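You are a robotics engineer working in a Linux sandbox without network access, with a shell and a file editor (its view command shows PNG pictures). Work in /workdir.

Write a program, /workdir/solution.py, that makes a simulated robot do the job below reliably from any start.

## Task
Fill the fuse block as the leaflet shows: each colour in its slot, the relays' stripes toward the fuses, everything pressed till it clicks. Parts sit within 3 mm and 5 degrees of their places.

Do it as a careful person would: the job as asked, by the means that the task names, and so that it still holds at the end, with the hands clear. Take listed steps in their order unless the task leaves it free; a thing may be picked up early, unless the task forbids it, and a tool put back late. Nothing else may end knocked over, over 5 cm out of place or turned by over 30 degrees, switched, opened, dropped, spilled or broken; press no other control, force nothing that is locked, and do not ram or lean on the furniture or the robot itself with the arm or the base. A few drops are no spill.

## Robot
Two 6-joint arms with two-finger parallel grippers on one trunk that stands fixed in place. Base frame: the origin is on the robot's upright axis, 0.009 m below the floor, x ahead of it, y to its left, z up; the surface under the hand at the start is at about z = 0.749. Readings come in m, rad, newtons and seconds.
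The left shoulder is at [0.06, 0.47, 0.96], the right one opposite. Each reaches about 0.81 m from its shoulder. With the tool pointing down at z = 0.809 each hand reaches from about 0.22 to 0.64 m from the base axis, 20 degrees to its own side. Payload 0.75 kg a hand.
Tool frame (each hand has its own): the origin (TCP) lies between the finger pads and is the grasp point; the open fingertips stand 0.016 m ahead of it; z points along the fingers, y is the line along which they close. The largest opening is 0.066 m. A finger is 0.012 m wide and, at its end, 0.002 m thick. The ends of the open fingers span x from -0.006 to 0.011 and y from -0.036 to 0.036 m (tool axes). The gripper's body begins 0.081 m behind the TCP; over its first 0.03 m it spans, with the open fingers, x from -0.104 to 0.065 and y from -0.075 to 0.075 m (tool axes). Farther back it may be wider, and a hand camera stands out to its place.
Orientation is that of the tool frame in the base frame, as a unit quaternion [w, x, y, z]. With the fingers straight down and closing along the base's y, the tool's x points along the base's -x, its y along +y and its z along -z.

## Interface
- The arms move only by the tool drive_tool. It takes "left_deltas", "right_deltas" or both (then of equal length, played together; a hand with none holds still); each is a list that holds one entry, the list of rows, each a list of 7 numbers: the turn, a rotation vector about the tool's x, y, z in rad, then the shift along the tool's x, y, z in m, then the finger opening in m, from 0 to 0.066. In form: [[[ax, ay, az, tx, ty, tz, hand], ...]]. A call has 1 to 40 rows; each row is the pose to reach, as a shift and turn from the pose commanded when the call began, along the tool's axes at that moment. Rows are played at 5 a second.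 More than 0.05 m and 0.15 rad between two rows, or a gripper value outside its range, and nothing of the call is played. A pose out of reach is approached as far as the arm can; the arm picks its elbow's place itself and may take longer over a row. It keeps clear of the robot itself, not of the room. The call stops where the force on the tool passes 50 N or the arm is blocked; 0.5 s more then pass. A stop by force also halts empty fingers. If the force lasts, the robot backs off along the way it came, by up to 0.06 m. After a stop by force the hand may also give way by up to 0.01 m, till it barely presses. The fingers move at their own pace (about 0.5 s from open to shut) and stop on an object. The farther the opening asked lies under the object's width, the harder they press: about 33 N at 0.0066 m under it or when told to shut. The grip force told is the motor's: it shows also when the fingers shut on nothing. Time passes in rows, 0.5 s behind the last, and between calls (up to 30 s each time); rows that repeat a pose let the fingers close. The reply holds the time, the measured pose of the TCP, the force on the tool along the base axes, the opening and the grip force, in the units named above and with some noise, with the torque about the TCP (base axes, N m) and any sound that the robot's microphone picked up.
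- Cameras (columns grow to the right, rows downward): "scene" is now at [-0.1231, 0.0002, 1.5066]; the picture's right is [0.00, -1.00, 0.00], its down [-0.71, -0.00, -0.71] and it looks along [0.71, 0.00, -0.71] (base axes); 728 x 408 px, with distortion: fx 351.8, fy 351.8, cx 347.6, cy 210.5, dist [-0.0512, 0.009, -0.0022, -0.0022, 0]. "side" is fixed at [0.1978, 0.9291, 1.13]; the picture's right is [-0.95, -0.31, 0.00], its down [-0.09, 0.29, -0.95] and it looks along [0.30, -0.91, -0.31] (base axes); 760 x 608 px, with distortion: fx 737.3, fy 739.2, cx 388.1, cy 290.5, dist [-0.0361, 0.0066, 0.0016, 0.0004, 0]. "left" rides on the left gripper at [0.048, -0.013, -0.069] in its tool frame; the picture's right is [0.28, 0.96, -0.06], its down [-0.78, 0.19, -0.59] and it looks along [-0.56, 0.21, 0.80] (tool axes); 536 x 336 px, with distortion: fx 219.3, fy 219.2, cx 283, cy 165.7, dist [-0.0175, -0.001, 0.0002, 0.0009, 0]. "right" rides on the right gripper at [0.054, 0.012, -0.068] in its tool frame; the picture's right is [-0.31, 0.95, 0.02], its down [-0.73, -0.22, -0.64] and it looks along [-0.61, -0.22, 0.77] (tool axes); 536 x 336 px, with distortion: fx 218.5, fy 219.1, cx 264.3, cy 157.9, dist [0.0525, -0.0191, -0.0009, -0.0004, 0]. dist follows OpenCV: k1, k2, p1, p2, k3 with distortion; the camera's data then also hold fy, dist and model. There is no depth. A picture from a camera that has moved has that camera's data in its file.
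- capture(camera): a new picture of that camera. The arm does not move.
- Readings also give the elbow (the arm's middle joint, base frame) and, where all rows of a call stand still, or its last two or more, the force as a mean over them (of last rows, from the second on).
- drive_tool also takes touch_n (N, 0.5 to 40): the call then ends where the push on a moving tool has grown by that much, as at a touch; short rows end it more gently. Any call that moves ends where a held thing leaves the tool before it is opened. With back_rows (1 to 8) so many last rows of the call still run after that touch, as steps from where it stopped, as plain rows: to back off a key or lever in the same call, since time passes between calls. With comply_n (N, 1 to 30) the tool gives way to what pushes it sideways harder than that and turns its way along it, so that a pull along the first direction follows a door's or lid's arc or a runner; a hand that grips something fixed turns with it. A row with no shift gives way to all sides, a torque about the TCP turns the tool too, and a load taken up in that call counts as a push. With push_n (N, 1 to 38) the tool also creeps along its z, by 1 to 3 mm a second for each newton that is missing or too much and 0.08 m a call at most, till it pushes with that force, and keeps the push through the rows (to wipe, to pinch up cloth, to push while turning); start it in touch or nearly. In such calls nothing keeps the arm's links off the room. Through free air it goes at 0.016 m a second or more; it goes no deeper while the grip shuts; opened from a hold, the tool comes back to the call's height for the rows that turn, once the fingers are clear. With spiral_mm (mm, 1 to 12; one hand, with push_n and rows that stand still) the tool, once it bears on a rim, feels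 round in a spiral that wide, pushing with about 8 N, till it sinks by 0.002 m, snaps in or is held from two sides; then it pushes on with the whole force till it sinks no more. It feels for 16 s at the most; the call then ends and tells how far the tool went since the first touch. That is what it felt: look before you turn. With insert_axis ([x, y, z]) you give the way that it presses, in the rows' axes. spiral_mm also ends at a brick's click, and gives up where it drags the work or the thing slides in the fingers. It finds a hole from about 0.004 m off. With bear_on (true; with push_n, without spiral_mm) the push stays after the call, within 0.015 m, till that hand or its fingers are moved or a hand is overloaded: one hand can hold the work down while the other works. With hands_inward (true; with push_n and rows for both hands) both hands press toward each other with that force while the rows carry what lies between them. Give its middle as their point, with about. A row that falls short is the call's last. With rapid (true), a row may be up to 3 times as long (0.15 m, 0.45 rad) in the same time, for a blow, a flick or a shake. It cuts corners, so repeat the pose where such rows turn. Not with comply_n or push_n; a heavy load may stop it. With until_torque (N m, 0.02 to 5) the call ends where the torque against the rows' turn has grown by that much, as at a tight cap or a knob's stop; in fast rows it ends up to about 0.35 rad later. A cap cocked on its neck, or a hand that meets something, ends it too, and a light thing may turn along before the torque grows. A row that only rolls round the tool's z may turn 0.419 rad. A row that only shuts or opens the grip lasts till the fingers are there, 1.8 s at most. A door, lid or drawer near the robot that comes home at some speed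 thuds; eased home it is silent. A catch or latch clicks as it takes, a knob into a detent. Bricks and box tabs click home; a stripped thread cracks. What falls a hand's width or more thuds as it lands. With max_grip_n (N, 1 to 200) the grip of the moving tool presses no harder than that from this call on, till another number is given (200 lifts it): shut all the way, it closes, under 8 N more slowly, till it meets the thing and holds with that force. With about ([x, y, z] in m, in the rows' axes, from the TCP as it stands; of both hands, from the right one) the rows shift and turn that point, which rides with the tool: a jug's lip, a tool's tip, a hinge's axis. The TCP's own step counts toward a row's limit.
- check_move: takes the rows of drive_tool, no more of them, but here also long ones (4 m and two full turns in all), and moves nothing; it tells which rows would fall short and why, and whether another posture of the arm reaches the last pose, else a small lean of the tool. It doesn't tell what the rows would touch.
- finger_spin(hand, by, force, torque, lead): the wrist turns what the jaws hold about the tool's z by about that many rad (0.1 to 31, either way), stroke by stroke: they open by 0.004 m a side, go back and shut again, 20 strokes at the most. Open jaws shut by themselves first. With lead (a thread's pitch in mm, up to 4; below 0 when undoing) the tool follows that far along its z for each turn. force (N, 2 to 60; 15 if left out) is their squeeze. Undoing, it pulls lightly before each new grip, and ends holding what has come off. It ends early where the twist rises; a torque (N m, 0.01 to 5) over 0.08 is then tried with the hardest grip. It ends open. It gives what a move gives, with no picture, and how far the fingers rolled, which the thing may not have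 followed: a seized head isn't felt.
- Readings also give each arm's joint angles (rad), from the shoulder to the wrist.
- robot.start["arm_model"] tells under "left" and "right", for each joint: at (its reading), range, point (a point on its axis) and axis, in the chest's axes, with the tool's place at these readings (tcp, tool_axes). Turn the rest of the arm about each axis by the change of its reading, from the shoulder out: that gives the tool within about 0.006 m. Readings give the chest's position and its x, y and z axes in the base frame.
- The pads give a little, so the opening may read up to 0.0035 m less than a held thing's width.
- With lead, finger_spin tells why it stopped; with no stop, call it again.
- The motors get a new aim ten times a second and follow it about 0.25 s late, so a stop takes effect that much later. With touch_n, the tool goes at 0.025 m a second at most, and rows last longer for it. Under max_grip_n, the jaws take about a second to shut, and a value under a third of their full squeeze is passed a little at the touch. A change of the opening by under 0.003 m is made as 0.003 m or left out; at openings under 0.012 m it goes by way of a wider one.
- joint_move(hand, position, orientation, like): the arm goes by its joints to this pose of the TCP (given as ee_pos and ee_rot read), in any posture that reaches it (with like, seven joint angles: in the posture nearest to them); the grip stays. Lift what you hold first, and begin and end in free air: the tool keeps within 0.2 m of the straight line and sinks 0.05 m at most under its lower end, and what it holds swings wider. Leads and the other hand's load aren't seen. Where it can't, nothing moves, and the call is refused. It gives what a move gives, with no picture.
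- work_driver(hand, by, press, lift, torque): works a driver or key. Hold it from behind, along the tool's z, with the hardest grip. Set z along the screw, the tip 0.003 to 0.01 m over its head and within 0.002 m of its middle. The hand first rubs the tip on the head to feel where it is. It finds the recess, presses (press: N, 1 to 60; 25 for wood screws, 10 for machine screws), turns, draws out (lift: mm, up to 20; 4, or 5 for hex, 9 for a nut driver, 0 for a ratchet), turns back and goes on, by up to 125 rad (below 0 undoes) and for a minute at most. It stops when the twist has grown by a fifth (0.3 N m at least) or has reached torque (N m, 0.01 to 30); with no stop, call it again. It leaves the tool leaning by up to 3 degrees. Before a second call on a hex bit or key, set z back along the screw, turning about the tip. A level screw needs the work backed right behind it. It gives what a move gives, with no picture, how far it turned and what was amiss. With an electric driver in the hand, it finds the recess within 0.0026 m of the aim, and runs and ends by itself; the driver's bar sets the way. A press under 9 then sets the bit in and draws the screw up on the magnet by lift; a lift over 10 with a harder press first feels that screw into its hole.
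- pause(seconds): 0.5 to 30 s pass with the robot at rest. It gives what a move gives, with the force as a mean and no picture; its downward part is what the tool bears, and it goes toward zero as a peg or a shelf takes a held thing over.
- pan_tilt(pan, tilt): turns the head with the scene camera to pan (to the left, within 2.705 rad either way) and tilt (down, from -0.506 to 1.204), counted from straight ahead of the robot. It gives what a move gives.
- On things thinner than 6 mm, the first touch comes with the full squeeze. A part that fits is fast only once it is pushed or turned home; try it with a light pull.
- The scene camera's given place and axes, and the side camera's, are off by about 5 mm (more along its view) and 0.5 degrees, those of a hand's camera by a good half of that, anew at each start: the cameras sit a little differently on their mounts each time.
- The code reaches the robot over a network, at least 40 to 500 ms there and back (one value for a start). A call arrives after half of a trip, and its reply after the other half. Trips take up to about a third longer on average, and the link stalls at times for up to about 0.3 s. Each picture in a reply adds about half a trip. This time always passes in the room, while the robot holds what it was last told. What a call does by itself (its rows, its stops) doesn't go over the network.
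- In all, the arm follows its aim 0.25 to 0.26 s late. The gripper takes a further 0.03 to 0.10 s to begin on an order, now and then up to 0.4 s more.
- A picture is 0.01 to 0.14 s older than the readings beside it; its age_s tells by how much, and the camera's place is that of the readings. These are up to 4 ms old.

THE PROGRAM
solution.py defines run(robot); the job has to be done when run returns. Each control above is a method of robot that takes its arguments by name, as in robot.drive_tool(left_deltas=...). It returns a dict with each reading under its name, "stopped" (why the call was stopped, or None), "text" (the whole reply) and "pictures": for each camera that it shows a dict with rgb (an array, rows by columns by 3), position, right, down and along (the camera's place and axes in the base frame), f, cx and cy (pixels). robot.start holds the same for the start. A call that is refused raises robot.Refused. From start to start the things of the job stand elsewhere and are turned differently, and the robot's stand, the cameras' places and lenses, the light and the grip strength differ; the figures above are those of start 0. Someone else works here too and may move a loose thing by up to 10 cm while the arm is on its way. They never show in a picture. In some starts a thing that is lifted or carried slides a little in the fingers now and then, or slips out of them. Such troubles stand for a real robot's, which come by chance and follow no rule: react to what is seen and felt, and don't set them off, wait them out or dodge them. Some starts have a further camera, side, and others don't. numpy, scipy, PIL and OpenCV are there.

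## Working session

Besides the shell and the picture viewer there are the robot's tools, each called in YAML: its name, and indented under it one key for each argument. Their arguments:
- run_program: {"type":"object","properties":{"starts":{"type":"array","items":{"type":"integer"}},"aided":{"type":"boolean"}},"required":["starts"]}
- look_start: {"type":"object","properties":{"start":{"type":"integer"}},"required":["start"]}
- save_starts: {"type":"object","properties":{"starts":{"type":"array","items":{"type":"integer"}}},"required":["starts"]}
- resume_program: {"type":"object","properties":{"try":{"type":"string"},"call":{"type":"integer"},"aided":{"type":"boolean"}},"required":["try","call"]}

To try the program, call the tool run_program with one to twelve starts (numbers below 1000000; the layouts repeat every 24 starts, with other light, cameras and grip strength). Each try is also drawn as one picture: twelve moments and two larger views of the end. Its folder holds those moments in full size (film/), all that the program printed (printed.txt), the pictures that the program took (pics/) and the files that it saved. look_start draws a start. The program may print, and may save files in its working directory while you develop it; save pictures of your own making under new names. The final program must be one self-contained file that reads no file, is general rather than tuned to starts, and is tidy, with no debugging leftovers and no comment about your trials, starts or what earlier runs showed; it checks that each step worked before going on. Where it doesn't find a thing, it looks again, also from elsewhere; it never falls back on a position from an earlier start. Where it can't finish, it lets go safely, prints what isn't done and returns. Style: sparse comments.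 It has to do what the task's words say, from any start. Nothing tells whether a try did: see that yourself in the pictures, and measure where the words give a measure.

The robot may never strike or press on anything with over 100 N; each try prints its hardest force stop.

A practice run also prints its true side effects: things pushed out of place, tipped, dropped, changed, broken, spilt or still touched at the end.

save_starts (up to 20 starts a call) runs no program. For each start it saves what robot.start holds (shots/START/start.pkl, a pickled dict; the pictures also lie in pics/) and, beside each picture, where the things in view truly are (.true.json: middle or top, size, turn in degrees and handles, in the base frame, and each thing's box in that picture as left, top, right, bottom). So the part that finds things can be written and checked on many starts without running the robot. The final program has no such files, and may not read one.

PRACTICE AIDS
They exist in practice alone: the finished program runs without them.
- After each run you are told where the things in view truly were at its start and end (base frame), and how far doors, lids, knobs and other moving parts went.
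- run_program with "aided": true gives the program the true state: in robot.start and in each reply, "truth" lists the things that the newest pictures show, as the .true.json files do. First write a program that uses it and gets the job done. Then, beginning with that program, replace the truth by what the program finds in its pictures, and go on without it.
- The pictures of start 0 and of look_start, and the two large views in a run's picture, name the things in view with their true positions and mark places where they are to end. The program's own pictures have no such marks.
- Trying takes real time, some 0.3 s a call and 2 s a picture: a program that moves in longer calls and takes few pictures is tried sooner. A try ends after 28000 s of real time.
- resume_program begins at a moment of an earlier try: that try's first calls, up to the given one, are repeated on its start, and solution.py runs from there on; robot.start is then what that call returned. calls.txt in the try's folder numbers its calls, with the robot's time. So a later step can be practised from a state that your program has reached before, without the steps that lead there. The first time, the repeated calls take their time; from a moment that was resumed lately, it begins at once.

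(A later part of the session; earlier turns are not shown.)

```bash
cd /workdir && cat src/30_block.py src/40_rig.py
```

```text
# ---------------------------------------------------------------- the block

BLOCK_HEIGHT, STUD_HEIGHT = 0.052, 0.017
BLOCK = Shape([slab(140.5, 67, (-52, 0)), slab(150, 75, (-52, -47))], 0.01)
SEATS = np.array([((c - 2.5) * 0.045, y, 0) for y in (0.0411, -0.0052, -0.0411) for c in range(6)])
LABELS = "FAN HORN PUMP START LAMPS FLASH 60A 30A 40A 20A 50A 30A 20A 50A 20A 60A 40A".split()
BARE_TOP = grid((-90, -45, 0, 45, 90), (-60, -50, -40, -25, -5, 10, 40, 60), [0]) * MM
PRINT_STEP = 0.00025
PRINT_CORNER = np.array([-0.15, -0.075])


def draw_print():
    """The print on the block's top, and its patches (x, y, half width, half height)."""
    X, Y = np.meshgrid(*(np.arange(c, -c, PRINT_STEP) for c in PRINT_CORNER))
    shade, patches = np.full(X.shape, 0.4, np.float32), []
    font = ImageFont.load_default(60)

    def paint(x, y, w, h, grey):
        a = np.clip((w / 2 - abs(X - x)) / PRINT_STEP + 0.5, 0, 1) * np.clip((h / 2 - abs(Y - y)) / PRINT_STEP + 0.5, 0, 1)
        shade[:] += a * (grey - shade)

    for i, ((x, y, _), label) in enumerate(zip(SEATS, LABELS)):
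        w, h = (0.0313, 0.0313) if i < 6 else (0.0323, 0.0123)
        paint(x, y, w, h, 0.7)
        paint(x, y, w - 0.0012, h - 0.0012, 0.56)
        if i < 5:
            slots = [(0, 8.7, 7.2, 2.2), (-8.3, 1, 2.2, 7.2), (8.3, 1, 2.2, 7.2), (0, -7.9, 2.2, 7.2)]
        elif i == 5:
            slots = [(-5.9, 0, 2.2, 7.2), (5.9, 0, 2.2, 7.2)]
        else:
            slots = [(-7.9, 0, 9.4, 2.2), (7.9, 0, 9.4, 2.2)]
        for a, b, sw, sh in np.array(slots) / 1000:
            paint(x + a, y + b, sw + 0.002, sh + 0.002, 0.62)
            paint(x + a, y + b, sw, sh, 0.25)
        patches.append((x, y, w / 2 + 0.003, h / 2 + 0.0015))

        width = (0.0176, 0.0256, 0.026, 0.0292, 0.029, 0.0284, 0.0156)[min(i, 6)]
        centre = np.array([x - 0.0004 * (i > 5), y - h / 2 - 0.0055])
        canvas = Image.new("L", (300, 90))
        ImageDraw.Draw(canvas).text((10, 5), label, 255, font, stroke_width=2)
        size = round(width / PRINT_STEP), round(0.0062 / PRINT_STEP)
        word = cv2.resize(np.array(canvas.crop(canvas.getbbox())), size, interpolation=cv2.INTER_AREA)[::-1]
        u, v = np.round((centre - PRINT_CORNER) / PRINT_STEP - (np.array(size) - 1) / 2).astype(int)
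        shade[v:v + size[1], u:u + size[0]] += 0.42 / 255 * word
        patches.append((centre[0], centre[1] - 0.0003, width / 2 + 0.003, 0.0048))
    return shade, np.array(patches)


PRINT, PATCHES = draw_print()


def peak(score):
    """The highest point of a score map, between its cells, or None at its rim."""
    v, u = np.unravel_index(score.argmax(), score.shape)
    if not (0 < v < score.shape[0] - 1 and 0 < u < score.shape[1] - 1):
        return None
    n = score[v - 1:v + 2, u - 1:u + 2].astype(float)
    twist = (n[2, 2] + n[0, 0] - n[0, 2] - n[2, 0]) / 4
    curve = -np.array([[n[1, 0] + n[1, 2] - 2 * n[1, 1], twist], [twist, n[0, 1] + n[2, 1] - 2 * n[1, 1]]])
    if np.linalg.eigvalsh(curve)[0] < 1e-3:
        return None
    return np.array([u, v]) + np.clip(np.linalg.solve(curve, [n[1, 2] - n[1, 0], n[2, 1] - n[0, 1]]) / 2, -1, 1)


def match_print(view, T, bodies, reach, least):
    """Finds the print's patches near where a camera at T (block frame) would see them."""
    d = view.fine_rays() @ T[:3, :3].T.astype(np.float32)
    where = (T[:2, 3] - PRINT_CORNER - T[2, 3] * d[..., :2] / np.minimum(d[..., 2:], -1e-3)) / PRINT_STEP
    soft = cv2.GaussianBlur(PRINT, (0, 0), max(0.5, T[2, 3] / view.f[0] / PRINT_STEP / 4))
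    drawn = cv2.remap(soft, where.astype(np.float32), None, cv2.INTER_LINEAR, borderMode=cv2.BORDER_REPLICATE)
    drawn = cv2.GaussianBlur(cv2.resize(drawn, view.size[::-1], interpolation=cv2.INTER_AREA), (0, 0), 0.8)
    grey = cv2.GaussianBlur(view.rgb.astype(np.float32).mean(2), (0, 0), 0.5)
    grey = cv2.copyMakeBorder(grey, *[reach] * 4, cv2.BORDER_REPLICATE)
    hidden = view.hidden.copy()
    for body in bodies:
        view.cover(hidden, body, T)
    hidden[[0, -1]] = hidden[:, [0, -1]] = 1
    clear = 1 - cv2.dilate(hidden, np.ones((5, 5), np.uint8))
    found = []
    for x, y, a, b in PATCHES:
        corners = np.array([[x - a, y - b, 0], [x + a, y - b, 0], [x + a, y + b, 0], [x - a, y + b, 0]])
        if ((corners - T[:3, 3]) @ T[:3, 2]).min() < 0.01:
            continue
        mask = np.zeros(view.size, np.uint8)
        view.cover(mask, corners, T)
        mask &= clear
        if cv2.countNonZero(mask) < max(40, 0.55 * cv2.contourArea(view.project(corners, T).astype(np.float32))):
            continue
        u, v, w, h = cv2.boundingRect(mask)
        score = cv2.matchTemplate(grey[v:v + h + 2 * reach, u:u + w + 2 * reach], drawn[v:v + h, u:u + w],
                                  cv2.TM_CCOEFF_NORMED, mask=mask[v:v + h, u:u + w].astype(np.float32))
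        score = np.nan_to_num(score, posinf=0, neginf=0)
        score[score > 1.001] = 0
        best = peak(score)
        if best is not None and score.max() > least:
            found.append((x, y, 0, *(view.project([x, y, 0], T) + best - reach)))
    return np.array(found).reshape(-1, 5)


def track_block(view, guess, bodies=(), reaches=(20, 5, 3)):
    """The camera's pose in the block's frame, how sure it is, and the number of patches that agree."""
    T = guess
    for reach in reaches:
        found = match_print(view, T, bodies, reach, 0.6 if reach > 10 else 0.72)
        if reach > 10 and len(found):
            flow = found[:, 3:] - view.project(found[:, :3], T)
            alike = norm(flow[:, None] - flow) < 8
            found = found[alike[alike.sum(1).argmax()]]
        if len(found) < 3:
            return None, None, 0

        def misses(x, T=T, found=found):
            return np.r_[(view.project(found[:, :3], T @ nudge(x)) - found[:, 3:]).ravel() / 0.25,
                         gap(guess, T @ nudge(x)) / ([0.03] * 3 + [0.1] * 3)]

        fit = least_squares(misses, np.zeros(6), loss="cauchy", f_scale=reach / 2, x_scale=[0.001] * 3 + [0.01] * 3)
        T = T @ nudge(fit.x)
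    good = found[norm(view.project(found[:, :3], T) - found[:, 3:]) < 0.7]
    if len(good) < 3:
        return None, None, 0
    J = jacobian(lambda x: view.project(good[:, :3], T @ nudge(x)).ravel() / 0.25, 6)[1]
    return T, np.linalg.inv(J.T @ J + np.eye(6)), len(good)


# ---------------------------------------------------------------- the robot in its room

LEAFLET = Shape([slab(210, 148.5, (-2, 0)), slab((73, 196), (-115, -57), (0.4, 0.5))], 0.012)
LEAFLET_PANEL = LEAFLET.solids[1].mean(0)
LEAFLET_SLOPE, LEAFLET_HEIGHT = 60 * DEG, 0.137
EASEL = Shape([slab(212, 152, (-12, 2)), slab(150, 150, (-120, 0))], 0.1)
PANELS = {(-135, 36): 1, (0, 36): 0.5, (135, 36): 0.5, (-135, -92): 0.5, (0, -84): 1, (135, -86): 1}
SUPPORT_GIVE = 0.0025
TOOL_TURNS = np.concatenate([tool_turn(*(grid(np.arange(0, 360, 15), np.arange(0, 81, 10)) * DEG).T, on_top)
                             for on_top in (True, False)])


class Rig:
    """The arms, the cameras and what stands around them, with one filter over all their errors."""

    def __init__(self, robot):
        self.robot = robot
        self.arms = [Arm(robot, "left"), Arm(robot, "right")]
        n = len(ARM_SPREAD)
        # The block's place and turn, then the errors of the scene camera and of each arm.
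        self.state = np.r_[0, 0, 0.74 + BLOCK_HEIGHT, np.zeros(7 + 2 * n)]
        self.doubt = np.diag(np.r_[0, 0, 0.015, 0, [0.005, 0.005, 0.01] + [0.01] * 3, ARM_SPREAD, ARM_SPREAD] ** 2)
        self.share = {arm: slice(10 + i * n, 10 + (i + 1) * n) for i, arm in enumerate(self.arms)}
        for arm in self.arms:
            arm.error = self.state[self.share[arm]]
        self.leaflet, self.trays, self.parts, self.seated = None, [], [], {}
        self.greys, self.cast = collections.defaultdict(list), 0.0

    @property
    def table(self):
        return self.state[2] - BLOCK_HEIGHT

    def block(self, state=None):
        state = self.state if state is None else state
        return pose(rot_z(state[3]), state[:3])

    def camera(self, view, state=None):
        state = self.state if state is None else state
        if view.arm is None:
            return view.given @ nudge(state[4:10])
        error = state[self.share[view.arm]]
        return view.arm.tool(view.q, error) @ view.arm.eye(error)

    def snap(self, arm=None):
        name = arm.name if arm else "scene"
        view = View(self.robot.capture(camera=name)["pictures"][name])
        view.arm, view.q = arm, arm and arm.q
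        view.T, view.grey = self.camera(view), np.median(self.greys[arm] or [view.grey], 0)
        if arm:
            for side, i in itertools.product((1, -1), range(len(FINGER) - 1)):
                view.cover(view.hidden, (finger_points(FINGER[i:i + 2, 0]) + [0, arm.width / 2, 0]) * [1, side, 1], arm.eye())
            view.hidden = cv2.dilate(view.hidden, np.ones((5, 5), np.uint8))
        return view

    def learn(self, misses, noise, gate=np.inf):
        """A Kalman step on misses(state), which should be zero; False if they are too unlikely."""
        state = self.state.copy()
        for _ in range(2):
            r, H = jacobian(lambda x: misses(state + x), len(state))
            r = r + H @ (self.state - state)
            spread = H @ self.doubt @ H.T + noise
            gain = np.linalg.solve(spread, H @ self.doubt).T
            state = self.state - gain @ r
        self.surprise = r @ np.linalg.solve(spread, r)
        if self.surprise > gate:
            return False
        self.state[:] = state
        self.doubt -= gain @ H @ self.doubt
        self.doubt = (self.doubt + self.doubt.T) / 2
        return True

    def unsettle_block(self, by):
        self.doubt[[0, 1, 3], [0, 1, 3]] += np.array([by, by, 6 * by]) ** 2

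    def see_block(self, view, held=(), guess=None):
        """Measures the block's print in a view; returns the number of patches found, none if the block has moved."""
        bodies = [apply(T, kind.shape.solids[0]) for kind, T in self.seated.values()]
        guesses = [self.block()] if guess is None else guess @ pose(p=SEATS[[1, 0, 2]] - SEATS[1])
        tracks = [(track_block(view, inv(block) @ view.T, bodies + [apply(inv(block), body) for body in held]), block)
                  for block in guesses]
        (T, noise, count), block = max(tracks, key=lambda track: track[0][2])
        if not count:
            return 0
        noise = noise + np.diag([0.0003] * 3 + [0.0015] * 3) ** 2

        def misses(state):
            return gap(self.block(state) @ T, self.camera(view, state))

        self.unsettle_block(0.0002)
        if not self.learn(misses, noise, 30):
            if guess is None or count < 6:
                return 0
            self.state[[0, 1, 3]] = *block[:2, 3], heading(block[:3, 0])
            self.unsettle_block(0.03)
            self.learn(misses, noise)
        view.T = self.camera(view)
        if count > 12 and not self.seated and not held:
            pixels = view.project(apply(self.block(), BARE_TOP))
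            self.greys[view.arm].append(np.median(sample(view.rgb, pixels)[view.shows(pixels)], 0))
        return count

    def search_block(self, view):
        """Finds the block anywhere in a view."""
        step = 0.002
        plan, seen = ground_plan(view, view.lab[..., 0].copy(), self.state[2], step / 2)
        pattern = cv2.resize(PRINT, None, None, PRINT_STEP / step, PRINT_STEP / step, cv2.INTER_AREA)
        plan, pattern = (cv2.GaussianBlur(a, (0, 0), 1) - cv2.GaussianBlur(a, (0, 0), 5) for a in (cv2.pyrDown(plan), pattern))
        for seat in self.seated:
            x, y, a, b = PATCHES[2 * seat] if seat < len(LABELS) else np.zeros(4)
            (u0, v0), (u1, v1) = ((np.array([[x - a, y - b], [x + a, y + b]]) - PRINT_CORNER) / step).astype(int)
            pattern[v0:v1, u0:u1] = 0
        plan *= seen[::2, ::2] / np.sqrt(cv2.GaussianBlur(plan ** 2, (0, 0), 5) + 4)
        _, pixel, turn = find_pattern(plan, pattern, np.arange(0, 360, 2.5) * DEG)
        block = pose(rot_z(turn), [*(AREA[0] + np.array(pixel) * step), self.state[2]])
        return self.see_block(view, guess=block)

    def search_leaflet(self, view):
        """Finds the leaflet by its six panels, then by its outline."""
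        points = grid(np.arange(-204, 205, 12), np.arange(-140, 141, 14), [0]) * MM
        pattern = -sum(shade * (abs(points[:, :2] / MM - centre) < [57, 29]).all(1) for centre, shade in PANELS.items())
        pattern = unit(pattern - pattern.mean())
        light = cv2.GaussianBlur(view.lab[..., 0], (0, 0), 2)
        tries = grid(np.arange(0.55, 0.95, 0.025), np.arange(-0.45, 0.46, 0.025), np.arange(-140, -39, 10) * DEG)
        for size in (1, 0.4, 0):
            poses = pose(rot_z(tries[:, 2]) @ rot_x(LEAFLET_SLOPE), np.insert(tries[:, :2], 2, self.table + LEAFLET_HEIGHT, 1))
            seen = sample(light, view.project(apply(poses, points)))
            score = unit(seen - seen.mean(1, keepdims=True)) @ pattern
            tries = tries[score.argmax()] + grid(*[range(-3, 4)] * 3) * [0.008, 0.008, 0.05] * size
        note("leaflet", score.max())
        if score.max() > 0.55:
            self.leaflet = refine(LEAFLET, [view], poses[score.argmax()], [0.02, 0.02, 0.004, 0.01, 0.02, 0.1])[0]
        return self.leaflet is not None

    def fit_standing(self, shape, T, views, turns):
        """Fits a big thing that stands on the table near T to the views that show most of it."""
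        points = apply(T, shape.points)
        views = sorted(views, key=lambda view: -np.mean(view.shows(view.project(points)) & (view.depth(points) > 0.03)))[:4]
        poses = pose(rot_z(turns * DEG) @ T[:3, :3], T[:3, 3])
        shifts = grid(np.arange(-30, 31, 3), np.arange(-30, 31, 3), [0]) * MM
        i, j = divmod(np.concatenate([rate(shape, views, U[None], shifts) for U in poses]).argmax(), len(shifts))
        return refine(shape, views, shifted(poses[i], shifts[j]), [0.01, 0.01, 0.001, 1e-4, 1e-4, 0.1], boxes=BLOCK.boxes(self.block()))

    def fit_leaflet(self, views):
        T = pose(rot_z(heading(self.leaflet[:3, 0])) @ rot_x(LEAFLET_SLOPE), [*self.leaflet[:2, 3], self.table + LEAFLET_HEIGHT])
        self.leaflet, share = self.fit_standing(LEAFLET, T, views, np.arange(-8, 9))
        note("leaflet", round(share, 2), mm(gap(T, self.leaflet)))

    def fixtures(self, give=0.0):
        """Boxes round everything but the loose parts."""
        boxes = [(pose(p=[0, 0, 0.78]), np.array([0.2, 0.62, 0.06])), (pose(p=[1.04, 0, 0.9]), np.array([0.2, 1, 0.15]))]
        boxes += BLOCK.boxes(self.block())
        for shape, T in self.trays:
            boxes += shape.boxes(shifted(T, -UP * give))[:1] + shape.boxes(T)[1:]
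        for kind, T in self.seated.values():
            boxes += kind.shape.boxes(self.block() @ T)[:1]
        boxes.append((self.block() @ pose(p=SEATS[-1]), np.array([0.003, 0.003, STUD_HEIGHT])))
        if self.leaflet is not None:
            boxes += EASEL.boxes(self.leaflet)
        return boxes

    def obstacles(self, but=None):
        return self.fixtures(SUPPORT_GIVE) + [b for part in self.parts if part is not but for b in part.kind.shape.boxes(part.T)]

    def clearance(self, balls, boxes, floor=None, enough=0.03):
        """The least distance of each set of balls from the boxes and the table."""
        centres, radii = balls
        shape = centres.shape[:-2]
        centres = centres.reshape((-1,) + centres.shape[-2:]).astype(np.float32)
        room = np.minimum((centres[..., 2] - radii).min(-1) - (self.table if floor is None else floor), enough)
        low, high = ([centres[..., i] + side * np.float32(radii + enough) for i in range(3)] for side in (-1, 1))
        for T, half in boxes:
            span = abs(T[:3, :3]) @ half
            near = np.ones(centres.shape[:2], bool)
            for i in range(3):
                near &= (low[i] < float(T[i, 3] + span[i])) & (high[i] > float(T[i, 3] - span[i]))
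            row, ball = np.nonzero(near)
            out = abs((centres[row, ball] - T[:3, 3]) @ T[:3, :3]) - half
            np.minimum.at(room, row, norm(np.maximum(out, 0)) + np.minimum(out.max(-1), 0) - radii[ball])
        return room.reshape(shape)

    def go(self, arm, q, held=(), pace=1.0):
        """Swings an arm to a posture, as high over things as it takes."""
        boxes, ways = self.obstacles(), []
        lifts = np.array([(0, 0, 0), (0, -0.12, 0.03), (0, -0.25, 0.1), (0, -0.45, 0.22), (0, -0.75, 0.45), (0, -1.1, 0.7)])
        for a, b in sorted(itertools.product(np.pad(lifts, ((0, 0), (0, 3))), repeat=2), key=lambda ab: -ab[0][1] - ab[1][1]):
            knots = np.array([arm.q, arm.q + a, q + b, q])
            path = np.concatenate([np.linspace(u, v, n) for u, v, n in zip(knots, knots[1:], (6, 40, 6))])
            balls = arm.body(path, max(arm.width, arm.grip), held)
            room = self.clearance(balls, boxes, self.table + 0.035)
            start, end = (room[i] + 0.15 * norm(balls[0] - balls[0][i]).max(-1) - 0.004 for i in (0, -1))
            ways.append(((room - np.minimum(0.025, np.minimum(start, end))).min(), knots))
            if ways[-1][0] >= 0:
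                break
        if max(way[0] for way in ways) < -0.005:
            note("    tight way", mm(max(way[0] for way in ways)))
        arm.swing(max(ways, key=lambda way: way[0])[1][1:], pace)

    def use(self, arm):
        """Parks every arm but this one."""
        for other in self.arms:
            if other is not arm and not other.parked:
                self.go(other, np.array([-0.35, -0.35, 1.85, 0, 1.3, other.q[5]]))
            other.parked = other is not arm

    def viewpoints(self, arm, target, distance, raised=0.15):
        """Postures whose camera sees a point, a little above the picture's middle, and the directions it is seen from."""
        eye = arm.eye()
        T = pose(TOOL_TURNS, target - TOOL_TURNS @ apply(eye, unit(np.array([0, -raised, 1])) * distance))
        q, places = arm.solve(T), apply(T, eye[:3, 3])
        good = (arm.slack(q) > 0.06) & in_sight(target + UP * 0.004, places, self.fixtures())
        good[good] = self.clearance(arm.body(q[good], OPEN), self.obstacles(), self.table + (0.01 if self.trays else 0.04)) > 0.012
        return q[good], unit(places[good] - target)

    def look(self, arm, q):
        self.use(arm)
        arm.grip = OPEN
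        self.go(arm, q)
        return self.snap(arm)

    def overview(self, pan=0.0):
        self.use(None)
        self.robot.pan_tilt(pan=pan, tilt=0.9)
        self.robot.pause(seconds=0.5)
        return self.snap()

    def locate_block(self):
        for pan in (0, 0.3, -0.3):
            view = self.overview(pan)
            if self.search_block(view) and self.search_leaflet(view):
                return view
        raise Trouble("the block or the leaflet was not found")

    def calibrate(self, arm):
        """Learns an arm's errors from the block's print, seen in postures that differ widely."""
        done, views = [], []
        for distance in (0.2, 0.17, 0.15, 0.17, 0.14, 0.19):
            target = self.state[:3] - [0, 0.04 * arm.side, 0]
            q, sight = self.viewpoints(arm, target, distance, 0.3)
            variety = norm((q[:, None] - done)[..., 3:] * [1, 1.5, 0.35]).min(1) if done else sight[:, 2]
            done.append(q[np.argmax(variety - 0.15 * abs(q - arm.q).max(1) - 10 * np.maximum(0, 0.75 - sight[:, 2]))])
            views.append(self.look(arm, done[-1]))
            count = self.see_block(views[-1], guess=self.block()) or self.search_block(views[-1])
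            note("calibrate", arm.name, count, round(self.surprise, 1))
        return views

    def relocate_block(self, arm, hold=None):
        """Finds the block again from above it."""
        for distance in (0.22, 0.27):
            q, sight = self.viewpoints(arm, self.state[:3], distance, 0.5)
            self.go(arm, q[np.argmin(norm(sight - UP) + 0.15 * abs(q - arm.q).max(1))], hold.points() if hold else ())
            if self.search_block(self.snap(arm)):
                return True
        return False
```

```bash
cd /workdir && cat src/50_trays.py src/55_parts.py src/58_leaflet.py
```

```text
# ---------------------------------------------------------------- the trays

PLATE = slab(85, 90, (0, 4))
TRAYS = [Shape([PLATE] + [slab(77, (y - 9.5, y + 9.5), (4, 22)) for y in (-66, -22, 22, 66)], 0.01),
         Shape([PLATE, slab(77, (41, 79), (4, 22)), slab(77, 19, (4, 22)), slab(3, (-63, -57), (4, 16))], 0.01)]
POCKETS = grid((-55, 0, 55), (0, 60), [35]) * MM


def find_trays(rig, overview, views=()):
    """The two blue trays: found by colour in an overview, then fitted to the edges in all views."""
    step = 0.002
    hue, saturation, _ = cv2.split(overview.hsv)
    plan, seen = ground_plan(overview, np.uint8((abs(hue - 218) < 25) & (saturation > 0.13)), rig.table + 0.004, step)
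    blue = cv2.morphologyEx(plan * seen, cv2.MORPH_OPEN, np.ones((3, 3)))
    blue = cv2.morphologyEx(blue, cv2.MORPH_CLOSE, cv2.getStructuringElement(cv2.MORPH_ELLIPSE, (35, 35))).astype(np.float32)
    trays = []
    for _ in TRAYS:
        score, pixel, turn = find_pattern(blue, np.ones((84, 84), np.float32), np.arange(0, 90, 5) * DEG)
        if score < 1500:
            break
        cv2.circle(blue, pixel, 75, 0, -1)
        centre = np.r_[AREA[0] + np.array(pixel) * step, rig.table]
        fits = [(shape, *rig.fit_standing(shape, pose(p=centre), [overview, *views], np.arange(0, 360, 2))) for shape in TRAYS]
        note("tray", score, np.round([f[2] for f in fits], 2), mm(max(fits, key=lambda fit: fit[2])[1][:3, 3] - centre))
        trays.append(max(fits, key=lambda fit: fit[2])[:2])
    return trays


# ---------------------------------------------------------------- the loose parts

COLOURS = "red", "orange", "yellow", "green", "blue", "black", "white"
RED, ORANGE, YELLOW, GREEN, BLUE, BLACK, WHITE, EDGY = range(8)
PART_HUES = np.array([4, 30, 55, 132, 218])
HUES = np.array([(-2, 17), (27, 11), (54, 15), (132, 32), (218, 24)])


def tints(hue):
    """How well hues match each of the bright colours."""
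    return ramp(HUES[:, 1] - abs((hue[..., None] - HUES[:, 0] + 180) % 360 - 180), -3, 3).astype(np.float32)


def find_paints(rig, view):
    """Maps of where each colour, or else corners, show that the table, the trays and the block don't account for."""
    table, plate, rail, plain, gaudy = range(5)
    labels = np.zeros(view.size, np.uint8)
    bodies = [(apply(T, solid), rail if i else plate) for shape, T in rig.trays for i, solid in enumerate(shape.solids)]
    bodies += [(apply(rig.block(), BLOCK.solids[1]), rail), (apply(rig.block(), BLOCK.solids[0]), plain)]
    sheet = apply(rig.leaflet, LEAFLET.points)
    bodies += [(apply(rig.block(), SEATS[-1] + drum(12, (0, 3))), gaudy), (np.r_[sheet, np.minimum(sheet, [9, 9, rig.table])], gaudy),
               (grid((0.1, 0.19), np.linspace(-0.62, 0.62, 30), (rig.table, rig.table + 0.06)), gaudy)]
    bodies += [(apply(rig.block() @ T, kind.shape.solids[0]), gaudy) for kind, T in rig.seated.values()]
    for points, label in bodies:
        view.cover(labels, points, value=label)
    may_be = [cv2.dilate(np.uint8(labels == label), np.ones((5, 5))) for label in range(5)]

    hue, saturation, value = cv2.split(view.hsv)
    small, bare = view.hsv[2::4, 2::4], ((labels == table) & (view.hidden == 0) & (abs(hue - 45) < 35) & (value > 0.5))[2::4, 2::4]
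    weight = bare + np.float32(1e-4)
    for _ in range(3):
        wood = cv2.GaussianBlur(small * weight[..., None], (0, 0), 10) / cv2.GaussianBlur(weight, (0, 0), 10)[..., None]
        weight = (bare / (1 + norm((small - wood) / [10, 0.08, 0.4]) ** 4) + 1e-4).astype(np.float32)
    wood_hue, wood_saturation, wood_value = cv2.split(cv2.resize(wood, view.size[::-1]))
    shade = 0.3 * np.clip(1 - value / wood_value, 0, 0.5)
    richer = ramp(saturation - wood_saturation - shade + 0.02 * np.clip(abs(hue - wood_hue) - 8, 0, 40), 0.07, 0.2)
    paler = ramp(saturation / (wood_saturation + 0.01), 0.7, 0.45)

    paints = np.zeros(view.size + (8,), np.float32)
    paints[..., :5] = tints(hue) * (ramp(saturation * np.minimum(1, 2.5 * value), 0.15, 0.35) * np.where(may_be[table], richer, 1))[..., None]
    paints[..., BLUE] *= np.where(may_be[plate], ramp(saturation, 0.5, 0.62), 1)
    neutral = ramp(saturation, 0.27, 0.17) * np.where(may_be[table], paler, 1) * (1 - may_be[rail])
    neutral *= 1 - may_be[plate] * tints(hue)[..., BLUE] * ramp(saturation, 0.08, 0.16)
    paints[..., BLACK] = np.maximum(ramp(value, 0.42, 0.28) * ramp(saturation * value, 0.2, 0.12), neutral * ramp(value, 1.1, 0.8))
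    paints[..., WHITE] = neutral * ramp(value, 0.6, 0.9)
    paints[..., BLACK:] *= 1 - may_be[plain][..., None]
    paints[..., :BLACK] *= 1 - (may_be[plain] * ramp(saturation * value, 0.4, 0.25))[..., None]
    corners = sum(cv2.cornerMinEigenVal(layer, 7) for layer in cv2.split(view.lab))
    corners *= cv2.erode(np.uint8((labels == table) & (view.hidden == 0)), np.ones((15, 15)))
    paints[..., EDGY] = 0.5 * cv2.morphologyEx(ramp(corners, 2.5, 8), cv2.MORPH_CLOSE, np.ones((21, 21)))
    view.paints = np.uint8(255 * paints * (1 - (may_be[gaudy] | view.hidden))[..., None])
    del view.lab, view.hsv


def spot_paints(rig, views):
    """Places where the views agree on a part-sized patch of one colour: strength, colour, point."""
    step, heights = 0.004, rig.table + np.array([5, 14, 24, 34, 58]) * MM
    votes = []
    for z in heights:
        total, weights = 0, 5
        points = ground_points(z, step)
        for view in views:
            pixels = view.project(points)
            weight = view.shows(pixels) * (view.depth(points) > 0.02) / np.clip(norm(points - view.T[:3, 3]), 0.15, 0.35) ** 2
            weight *= in_sight(points, view.T[:3, 3], BLOCK.boxes(rig.block())[:1] + LEAFLET.boxes(rig.leaflet)[:1])
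            total, weights = total + sample(view.paints, pixels) * weight[..., None], weights + weight[..., None]
        share = (total / weights / 255).astype(np.float32)
        votes.append(cv2.GaussianBlur(share, (0, 0), 0.006 / step) - cv2.GaussianBlur(share, (0, 0), 0.03 / step))
    votes = np.array(votes)
    peaks = np.argwhere((votes == ndimage.maximum_filter(votes, (7, 9, 9, 1))) & (votes > 0.12))
    return sorted(((votes[k, v, u, c], c, np.r_[AREA[0] + step * np.array([u, v]), heights[k]]) for k, v, u, c in peaks),
                  key=lambda spot: -spot[0])


class Kind:
    """A sort of part. Its frame lies in the middle of its body, z away from the blades."""

    def __init__(self, name, body, blades, alike, same, colours, round_=False):
        self.name, self.colours, self.round = name, colours, round_
        self.body, self.shape = Shape([body], 0.006 - 0.002 * round_), Shape([body] + blades, 0.0022)
        self.half = body.max(0)
        self.travel = -self.shape.corners[:, 2].min() - self.half[2] if blades else STUD_HEIGHT
        self.alike, self.same = pose(alike), pose(same)
        self.core = grid(*[(-0.62, 0, 0.62) if round_ else (-0.8, -0.3, 0.3, 0.8)] * 3) * self.half

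    def lean(self, T):
        """How far it is from lying or standing level."""
        up = T[2, :3]
        return np.arccos(min(1, max(*abs(up), norm(up[:2]) * self.round)))

    def agree(self, A, B):
        return np.trace((inv(B) @ A @ self.same)[:, :3, :3], 0, 1, 2).max() > 2.91

    def turns(self):
        """All the ways that the body can lie, coarsely; the square ones come first."""
        angles = grid(np.arange(0, 91, 15), np.arange(0, 180, 180 if self.round else 15), np.arange(0, 360, 10))
        tilt, roll, yaw = angles[np.argsort((angles[:, :2] % 90 > 0).sum(1), kind="stable")].T * DEG
        turns = rot_z(yaw) @ rot_x(tilt) @ rot_z(roll)
        keys = (turns * [0, 0, 1] if self.round else turns).reshape(-1, 9)
        new, kept = np.ones(len(turns), bool), []
        while new.any():
            kept.append(turns[new.argmax()])
            new &= (keys @ (kept[-1] @ self.alike[:, :3, :3]).reshape(-1, 9).T).max(1) < (0.99 if self.round else 2.975)
        return np.array(kept)


def blade(x, y, along_x, width, z):
    a, b = (width / 2, 0.4) if along_x else (0.4, width / 2)
    return slab((x - a, x + a), (y - b, y + b), z)


HALF_TURNS = rot_z(np.array([0, np.pi]))
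ROLLS = np.concatenate([rot_x(flip) @ rot_z(np.arange(0, 180, 15) * DEG) for flip in (0, np.pi)])
FUSE = Kind("fuse", slab(14.6, 4.45, 10.8), [blade(x, 0, True, 8, (-23.5, -10.8)) for x in (-8, 8)],
            np.array([np.eye(3), rot_x(np.pi)]), HALF_TURNS, (RED, ORANGE, YELLOW, GREEN, BLUE))
RELAY = Kind("relay", slab(13.8, 13.8, 12.4),
             [blade(x, y, y > 5, 6.3, (-24.5, -12.5)) for x, y in ((0, 8.7), (-8.3, 1), (8.3, 1), (0, -7.9))]
             + [slab(11, (-12.4, -8.5), (12.72, 12.75))],
             Rotation.create_group("O").as_matrix(), np.eye(3)[None], (BLACK, WHITE))
CAN = Kind("can", drum(15, (-15.5, 15.5)), [blade(x, 0, False, 6.3, (-27.5, -15.5)) for x in (-5.9, 5.9)],
           ROLLS, HALF_TURNS, (WHITE,), True)
CAP = Kind("cap", drum(11, (-11, 11)), [], np.eye(3)[None], rot_z(np.arange(0, 360, 15) * DEG), (RED,), True)
KINDS = FUSE, RELAY, CAN, CAP
LEVEL, LOOSE = [0.004] * 3 + [0.004, 0.004, 0.2], [0.004] * 3 + [0.2] * 3
STRIPE = grid(np.linspace(-9, 9, 7), [-10.5], [12.5]) * MM


class Part:
    """A loose part as fitted to some views: its pose, its colour and how well they bear it out."""

    def __init__(self, kind, T, share, views, boxes, cast=0.0):
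        self.kind, self.T, self.share = kind, T, share
        self.failed, self.checked, self.plainness = [], False, 1
        patches = self.patches(kind.core, views, boxes)
        if kind in (FUSE, CAP):
            top = np.where(abs(T[2, :3]) == abs(T[2, :3]).max(), np.sign(T[2, :3]) * kind.half, kind.core)
            tones = np.array([np.median(np.c_[(h + 80) % 360 - 80, s][s >= np.median(s)], 0) for h, s, _ in self.patches(top, views, boxes)])
            hue, saturation = tones[tones[:, 0].argsort()].T
            weight = ramp(saturation, 0.35, 0.65) + 0.05 * saturation + 1e-6
            weight *= abs(hue - hue[np.searchsorted(weight.cumsum(), weight.sum() / 2)]) < 15
            self.hue, self.vivid = np.average(hue + np.clip(hue, 0, 50) * (saturation - 0.7) / 2, weights=weight), weight.sum()
            self.name_colour(cast)
            fills = [np.mean(np.maximum(tints(h)[:, self.colour] * ramp(s, 0.3, 0.65), 0.5 * ramp(s, 0.6, 0.7))) for h, s, _ in patches]
            self.fill = max(ramp(max(fills), 0.1, 0.4), ramp(share, 0.6, 0.8) * (self.colour in (ORANGE, YELLOW)))
        else:
            _, saturation, value = np.concatenate(patches, 1)
            self.colour = BLACK if kind is RELAY and np.percentile(value, 25) < 0.78 else WHITE
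            self.value = np.percentile(value, [25, 50, 75])
            self.fill = ramp(np.mean(ramp(saturation * np.minimum(value, 1), 0.3, 0.15)), 0.3, 0.7)
        self.stripe = self.stripe_evidence(views, boxes) if kind is RELAY else 0
        self.score = share + 0.15 * self.stripe + 0.1 * (kind is CAN) * ramp(share, 0.55, 0.7)
        self.worth = self.score - 0.5 * (1 - self.fill)

    def patches(self, points, views, boxes):
        """Hue, saturation and brightness at these points, for each view that shows them."""
        points = apply(self.T, points)
        seen = [(view, view.project(points[in_sight(points, view.T[:3, 3], boxes)])) for view in views]
        patches = [sample(view.hsv, pixels, None, cv2.INTER_NEAREST)[view.shows(pixels)] for view, pixels in seen if len(pixels)]
        return [patch.T for patch in patches if len(patch) > 5] or [np.array([[270], [0.35], [1]])]

    def name_colour(self, cast):
        misses = abs(self.hue - cast - PART_HUES)
        self.colour = min(self.kind.colours, key=lambda colour: misses[colour])
        self.plainness = min(np.diff(np.sort(misses))[0] / 10, self.vivid)

    def overlaps(self, other):
        points = apply(inv(self.T) @ other.T, other.kind.core)
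        low, high = self.kind.shape.corners.min(0), self.kind.half
        return ((points > low) & (points < high)).all(1).mean() > 0.15

    def stripe_evidence(self, views, boxes):
        """From -1, where the views show no stripe at its place, to 1, where they do."""
        total, weights = 0, 0.5
        for view in views:
            points = apply(self.T, np.r_[STRIPE, STRIPE * [1, -1, 1]])
            pixels = view.project(points)
            weight = ramp(unit(view.T[:3, 3] - points[3]) @ self.T[:3, 2], 0.15, 0.5)
            weight *= np.mean(view.shows(pixels) & in_sight(points, view.T[:3, 3], boxes)) ** 2
            on, off = sample(view.lab, pixels)[:, 1].reshape(2, -1)
            total += weight * (2 * ramp(np.percentile(on, 25) - np.percentile(off, 75), 1, 8) - 1)
            weights += weight
        return total / weights


def fit_part(rig, kind, views, point, colour=None, reach=0.016, known=None):
    """The likeliest part of a kind near a point, or None."""
    boxes = rig.fixtures()
    shifts = grid(*[np.arange(-reach, reach + MM, 0.002)] * 3)[::2]
    ball = (point + shifts)[:, None], np.array([kind.half.min()])
    room = rig.clearance(ball, boxes)
    shifts = shifts[(room > -0.006) & (room < 0.014)]
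    if not len(shifts):
        return None
    appeal = -norm(shifts) * 5
    for view in views * (colour is not None):
        paint = cv2.GaussianBlur(view.paints[..., colour], (0, 0), 0.006 * view.f[0] / max(view.depth(point), 0.05))
        appeal += sample(paint, view.project(point + shifts)) / 255 / len(views)
    square, starts = abs(kind.turns[:, 2]).max(1) > 0.999, []
    for turns in (kind.turns[square], kind.turns[~square]):
        poses, near = pose(turns, point), shifts[np.argsort(-appeal)[:90000 // len(turns)]]
        scores = np.concatenate([rate(kind.body, views, chunk, near) for chunk in np.array_split(poses, 8)])
        starts.append(shifted(poses, near[scores.argmax(1)])[np.argsort(-scores.max(1))])

    parts = []
    for spread, starts in ((LEVEL, starts[0][:6]), (LOOSE, np.r_[starts[0][:2], starts[1][:4]])):
        bodies = sorted((refine(kind.body, views, T, spread, boxes=boxes) for T in starts), key=lambda body: -body[1])
        tries = np.concatenate([T @ kind.alike for T, _ in bodies[:3 if kind is FUSE else 1]])
        for T in tries[apply(tries, kind.shape.corners)[..., 2].min(1) > rig.table - 0.009] if bodies[0][1] > 0.33 else ():
            T, share = refine(kind.shape, views, T, spread, boxes=boxes, reaches=(3, 2, 2))
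            if spread is LOOSE:
                points = apply(T, kind.shape.points)
                propped = rig.clearance((points, np.zeros(len(points))), boxes, 0) < 0.006
                share -= 0.1 - 0.085 * propped * ramp(kind.lean(T), 4 * DEG, 8 * DEG)
            parts.append(Part(kind, T, share, views, boxes, rig.cast))
            parts[-1].score += 0.03 * (known is not None and kind.agree(T, known))
    if not parts:
        return None
    best = max(parts, key=lambda part: part.score)
    rivals = [part.score for part in parts if not kind.agree(part.T, best.T)]
    best.margin = best.score - max(rivals, default=0)
    return best


def views_of(rig, views, point, count):
    """A few of the views that show a point well, from sides that differ, cut down to its surroundings."""
    ring = point + grid((-0.016, 0, 0.016), (-0.016, 0, 0.016), [0.004])
    boxes = rig.fixtures()
    places = np.array([view.T[:3, 3] for view in views])
    worth = np.array([np.mean(view.shows(view.project(ring)) & (view.depth(ring) > 0.03)) for view in views]) ** 3
    worth *= in_sight(ring, places[:, None], boxes).mean(1) * [view.f[0] for view in views] / norm(places - point)
    chosen = []
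    while len(chosen) < count and worth.max() > 100:
        i = worth.argmax()
        chosen.append(views[i].around(point))
        worth *= ramp(norm(unit(places - point) - unit(places[i] - point)), 0.01, 0.4) ** 0.5
    return chosen


def find_parts(rig, views, spots, wanted):
    """The known parts and those that the views bear out at these spots, none overlapping a better one."""
    parts, tried = list(rig.parts), []
    for strength, colour, point in spots:
        for kind in KINDS:
            sure = [part for part in parts if part.worth > 0.75]
            if (colour not in (*kind.colours, EDGY) or sum(part.kind is kind for part in sure) >= wanted[kind]
                    or any(norm(apply(part.T, part.kind.shape.points) - point).min() < 0.014 for part in sure)
                    or any(other is kind and norm(place - point) < 0.008 for other, place in tried)):
                continue
            tried.append((kind, point))
            shown = views_of(rig, views, point, 4)
            new = fit_part(rig, kind, shown, point, colour if strength and colour != EDGY else None) if len(shown) > 1 else None
            if new and new.worth > 0.5:
                rivals = [part for part in parts if part.overlaps(new) or new.overlaps(part)]
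                if all(new.worth > part.worth for part in rivals):
                    parts = [part for part in parts if part not in rivals] + [new]
    return sorted(parts, key=lambda part: -part.worth)


# ---------------------------------------------------------------- the leaflet

SOCKETS = [RELAY] * 5 + [CAN] + [FUSE] * 11 + [CAP]
HUES_FROM_CAP = np.array([0, 15, 45, 132, 218])


def read_panel(view, leaflet):
    """The colour of each seat in the leaflet's view from above, or None if it isn't plain."""
    step = 0.0005
    xs, ys = np.arange(-0.11, 0.11, step), np.arange(-0.075, 0.075, step)
    pixels = view.project(apply(leaflet, LEAFLET_PANEL + grid([0], ys, xs)[:, ::-1])).reshape(len(ys), len(xs), 2)
    sheet, seen = sample(view.rgb, pixels).astype(np.float32), view.shows(pixels)
    light = np.where(seen, sheet.max(2) / np.percentile(sheet, 80) - 0.6, 0).astype(np.float32)
    fits = []
    for scale in np.arange(0.33, 0.48, 0.015) / step:
        X, Y = np.meshgrid(*(np.arange(-round(half * scale), round(half * scale) + 1) / scale for half in (0.165, 0.09)))
        pattern = np.where((abs(X) < 0.145) & (abs(Y) < 0.071), -1, 1).astype(np.float32)
        for (x, y, _), kind in zip(SEATS, SOCKETS):
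            pattern[(abs(X - x) < kind.half[0]) & (abs(Y - y) < kind.half[1])] = 0 if kind is RELAY else 3
        fits.append((*find_pattern(light, pattern / norm(pattern.ravel()), np.arange(-6, 7, 2) * DEG), scale))
    _, centre, turn, scale = max(fits)

    def patch(points):
        pixels = centre + (points @ rot_z(turn).T)[:, :2] * scale
        return sample(sheet, pixels)[sample(np.uint8(seen), pixels, 0) > 0]

    paper = np.median(patch(grid(np.arange(-0.14, 0.15, 0.01), (-0.087, 0.087), [0])), 0)
    patches = [patch(seat + grid(np.arange(-8, 9), np.arange(-8, 9), [0]) * MM) / paper for seat in SEATS]
    if min(map(len, patches)) < 150:
        return None
    strongest = [rgb[np.argsort(np.ptp(rgb, axis=1))[-50:]].mean(0) for rgb in patches]
    hue, saturation, _ = cv2.cvtColor(np.float32([strongest]), cv2.COLOR_RGB2HSV)[0].T
    bright = abs(wrap((hue[:, None] - hue[-1] - HUES_FROM_CAP) * DEG)).argmin(1)
    colours = [WHITE if np.median(rgb) > 0.5 else BLACK for rgb in patches]
    colours = np.where((saturation > 0.35) & [kind is not RELAY for kind in SOCKETS], bright, colours).tolist()
    return colours if all(colour in kind.colours for colour, kind in zip(colours, SOCKETS)) else None


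def read_leaflet(rig):
    for distance, arm in itertools.product((0.18, 0.22, 0.15, 0.26), rig.arms[::-1]):
        q, sight = rig.viewpoints(arm, apply(rig.leaflet, LEAFLET_PANEL + [0, 0, 0.01]), distance, 0.5)
        if len(q):
            view = rig.look(arm, q[np.argmax(sight @ rig.leaflet[:3, 2] - 0.02 * abs(q - arm.q).max(1))])
            colours = read_panel(view, rig.leaflet)
            if colours:
                return colours
    raise Trouble("the leaflet could not be read")
```

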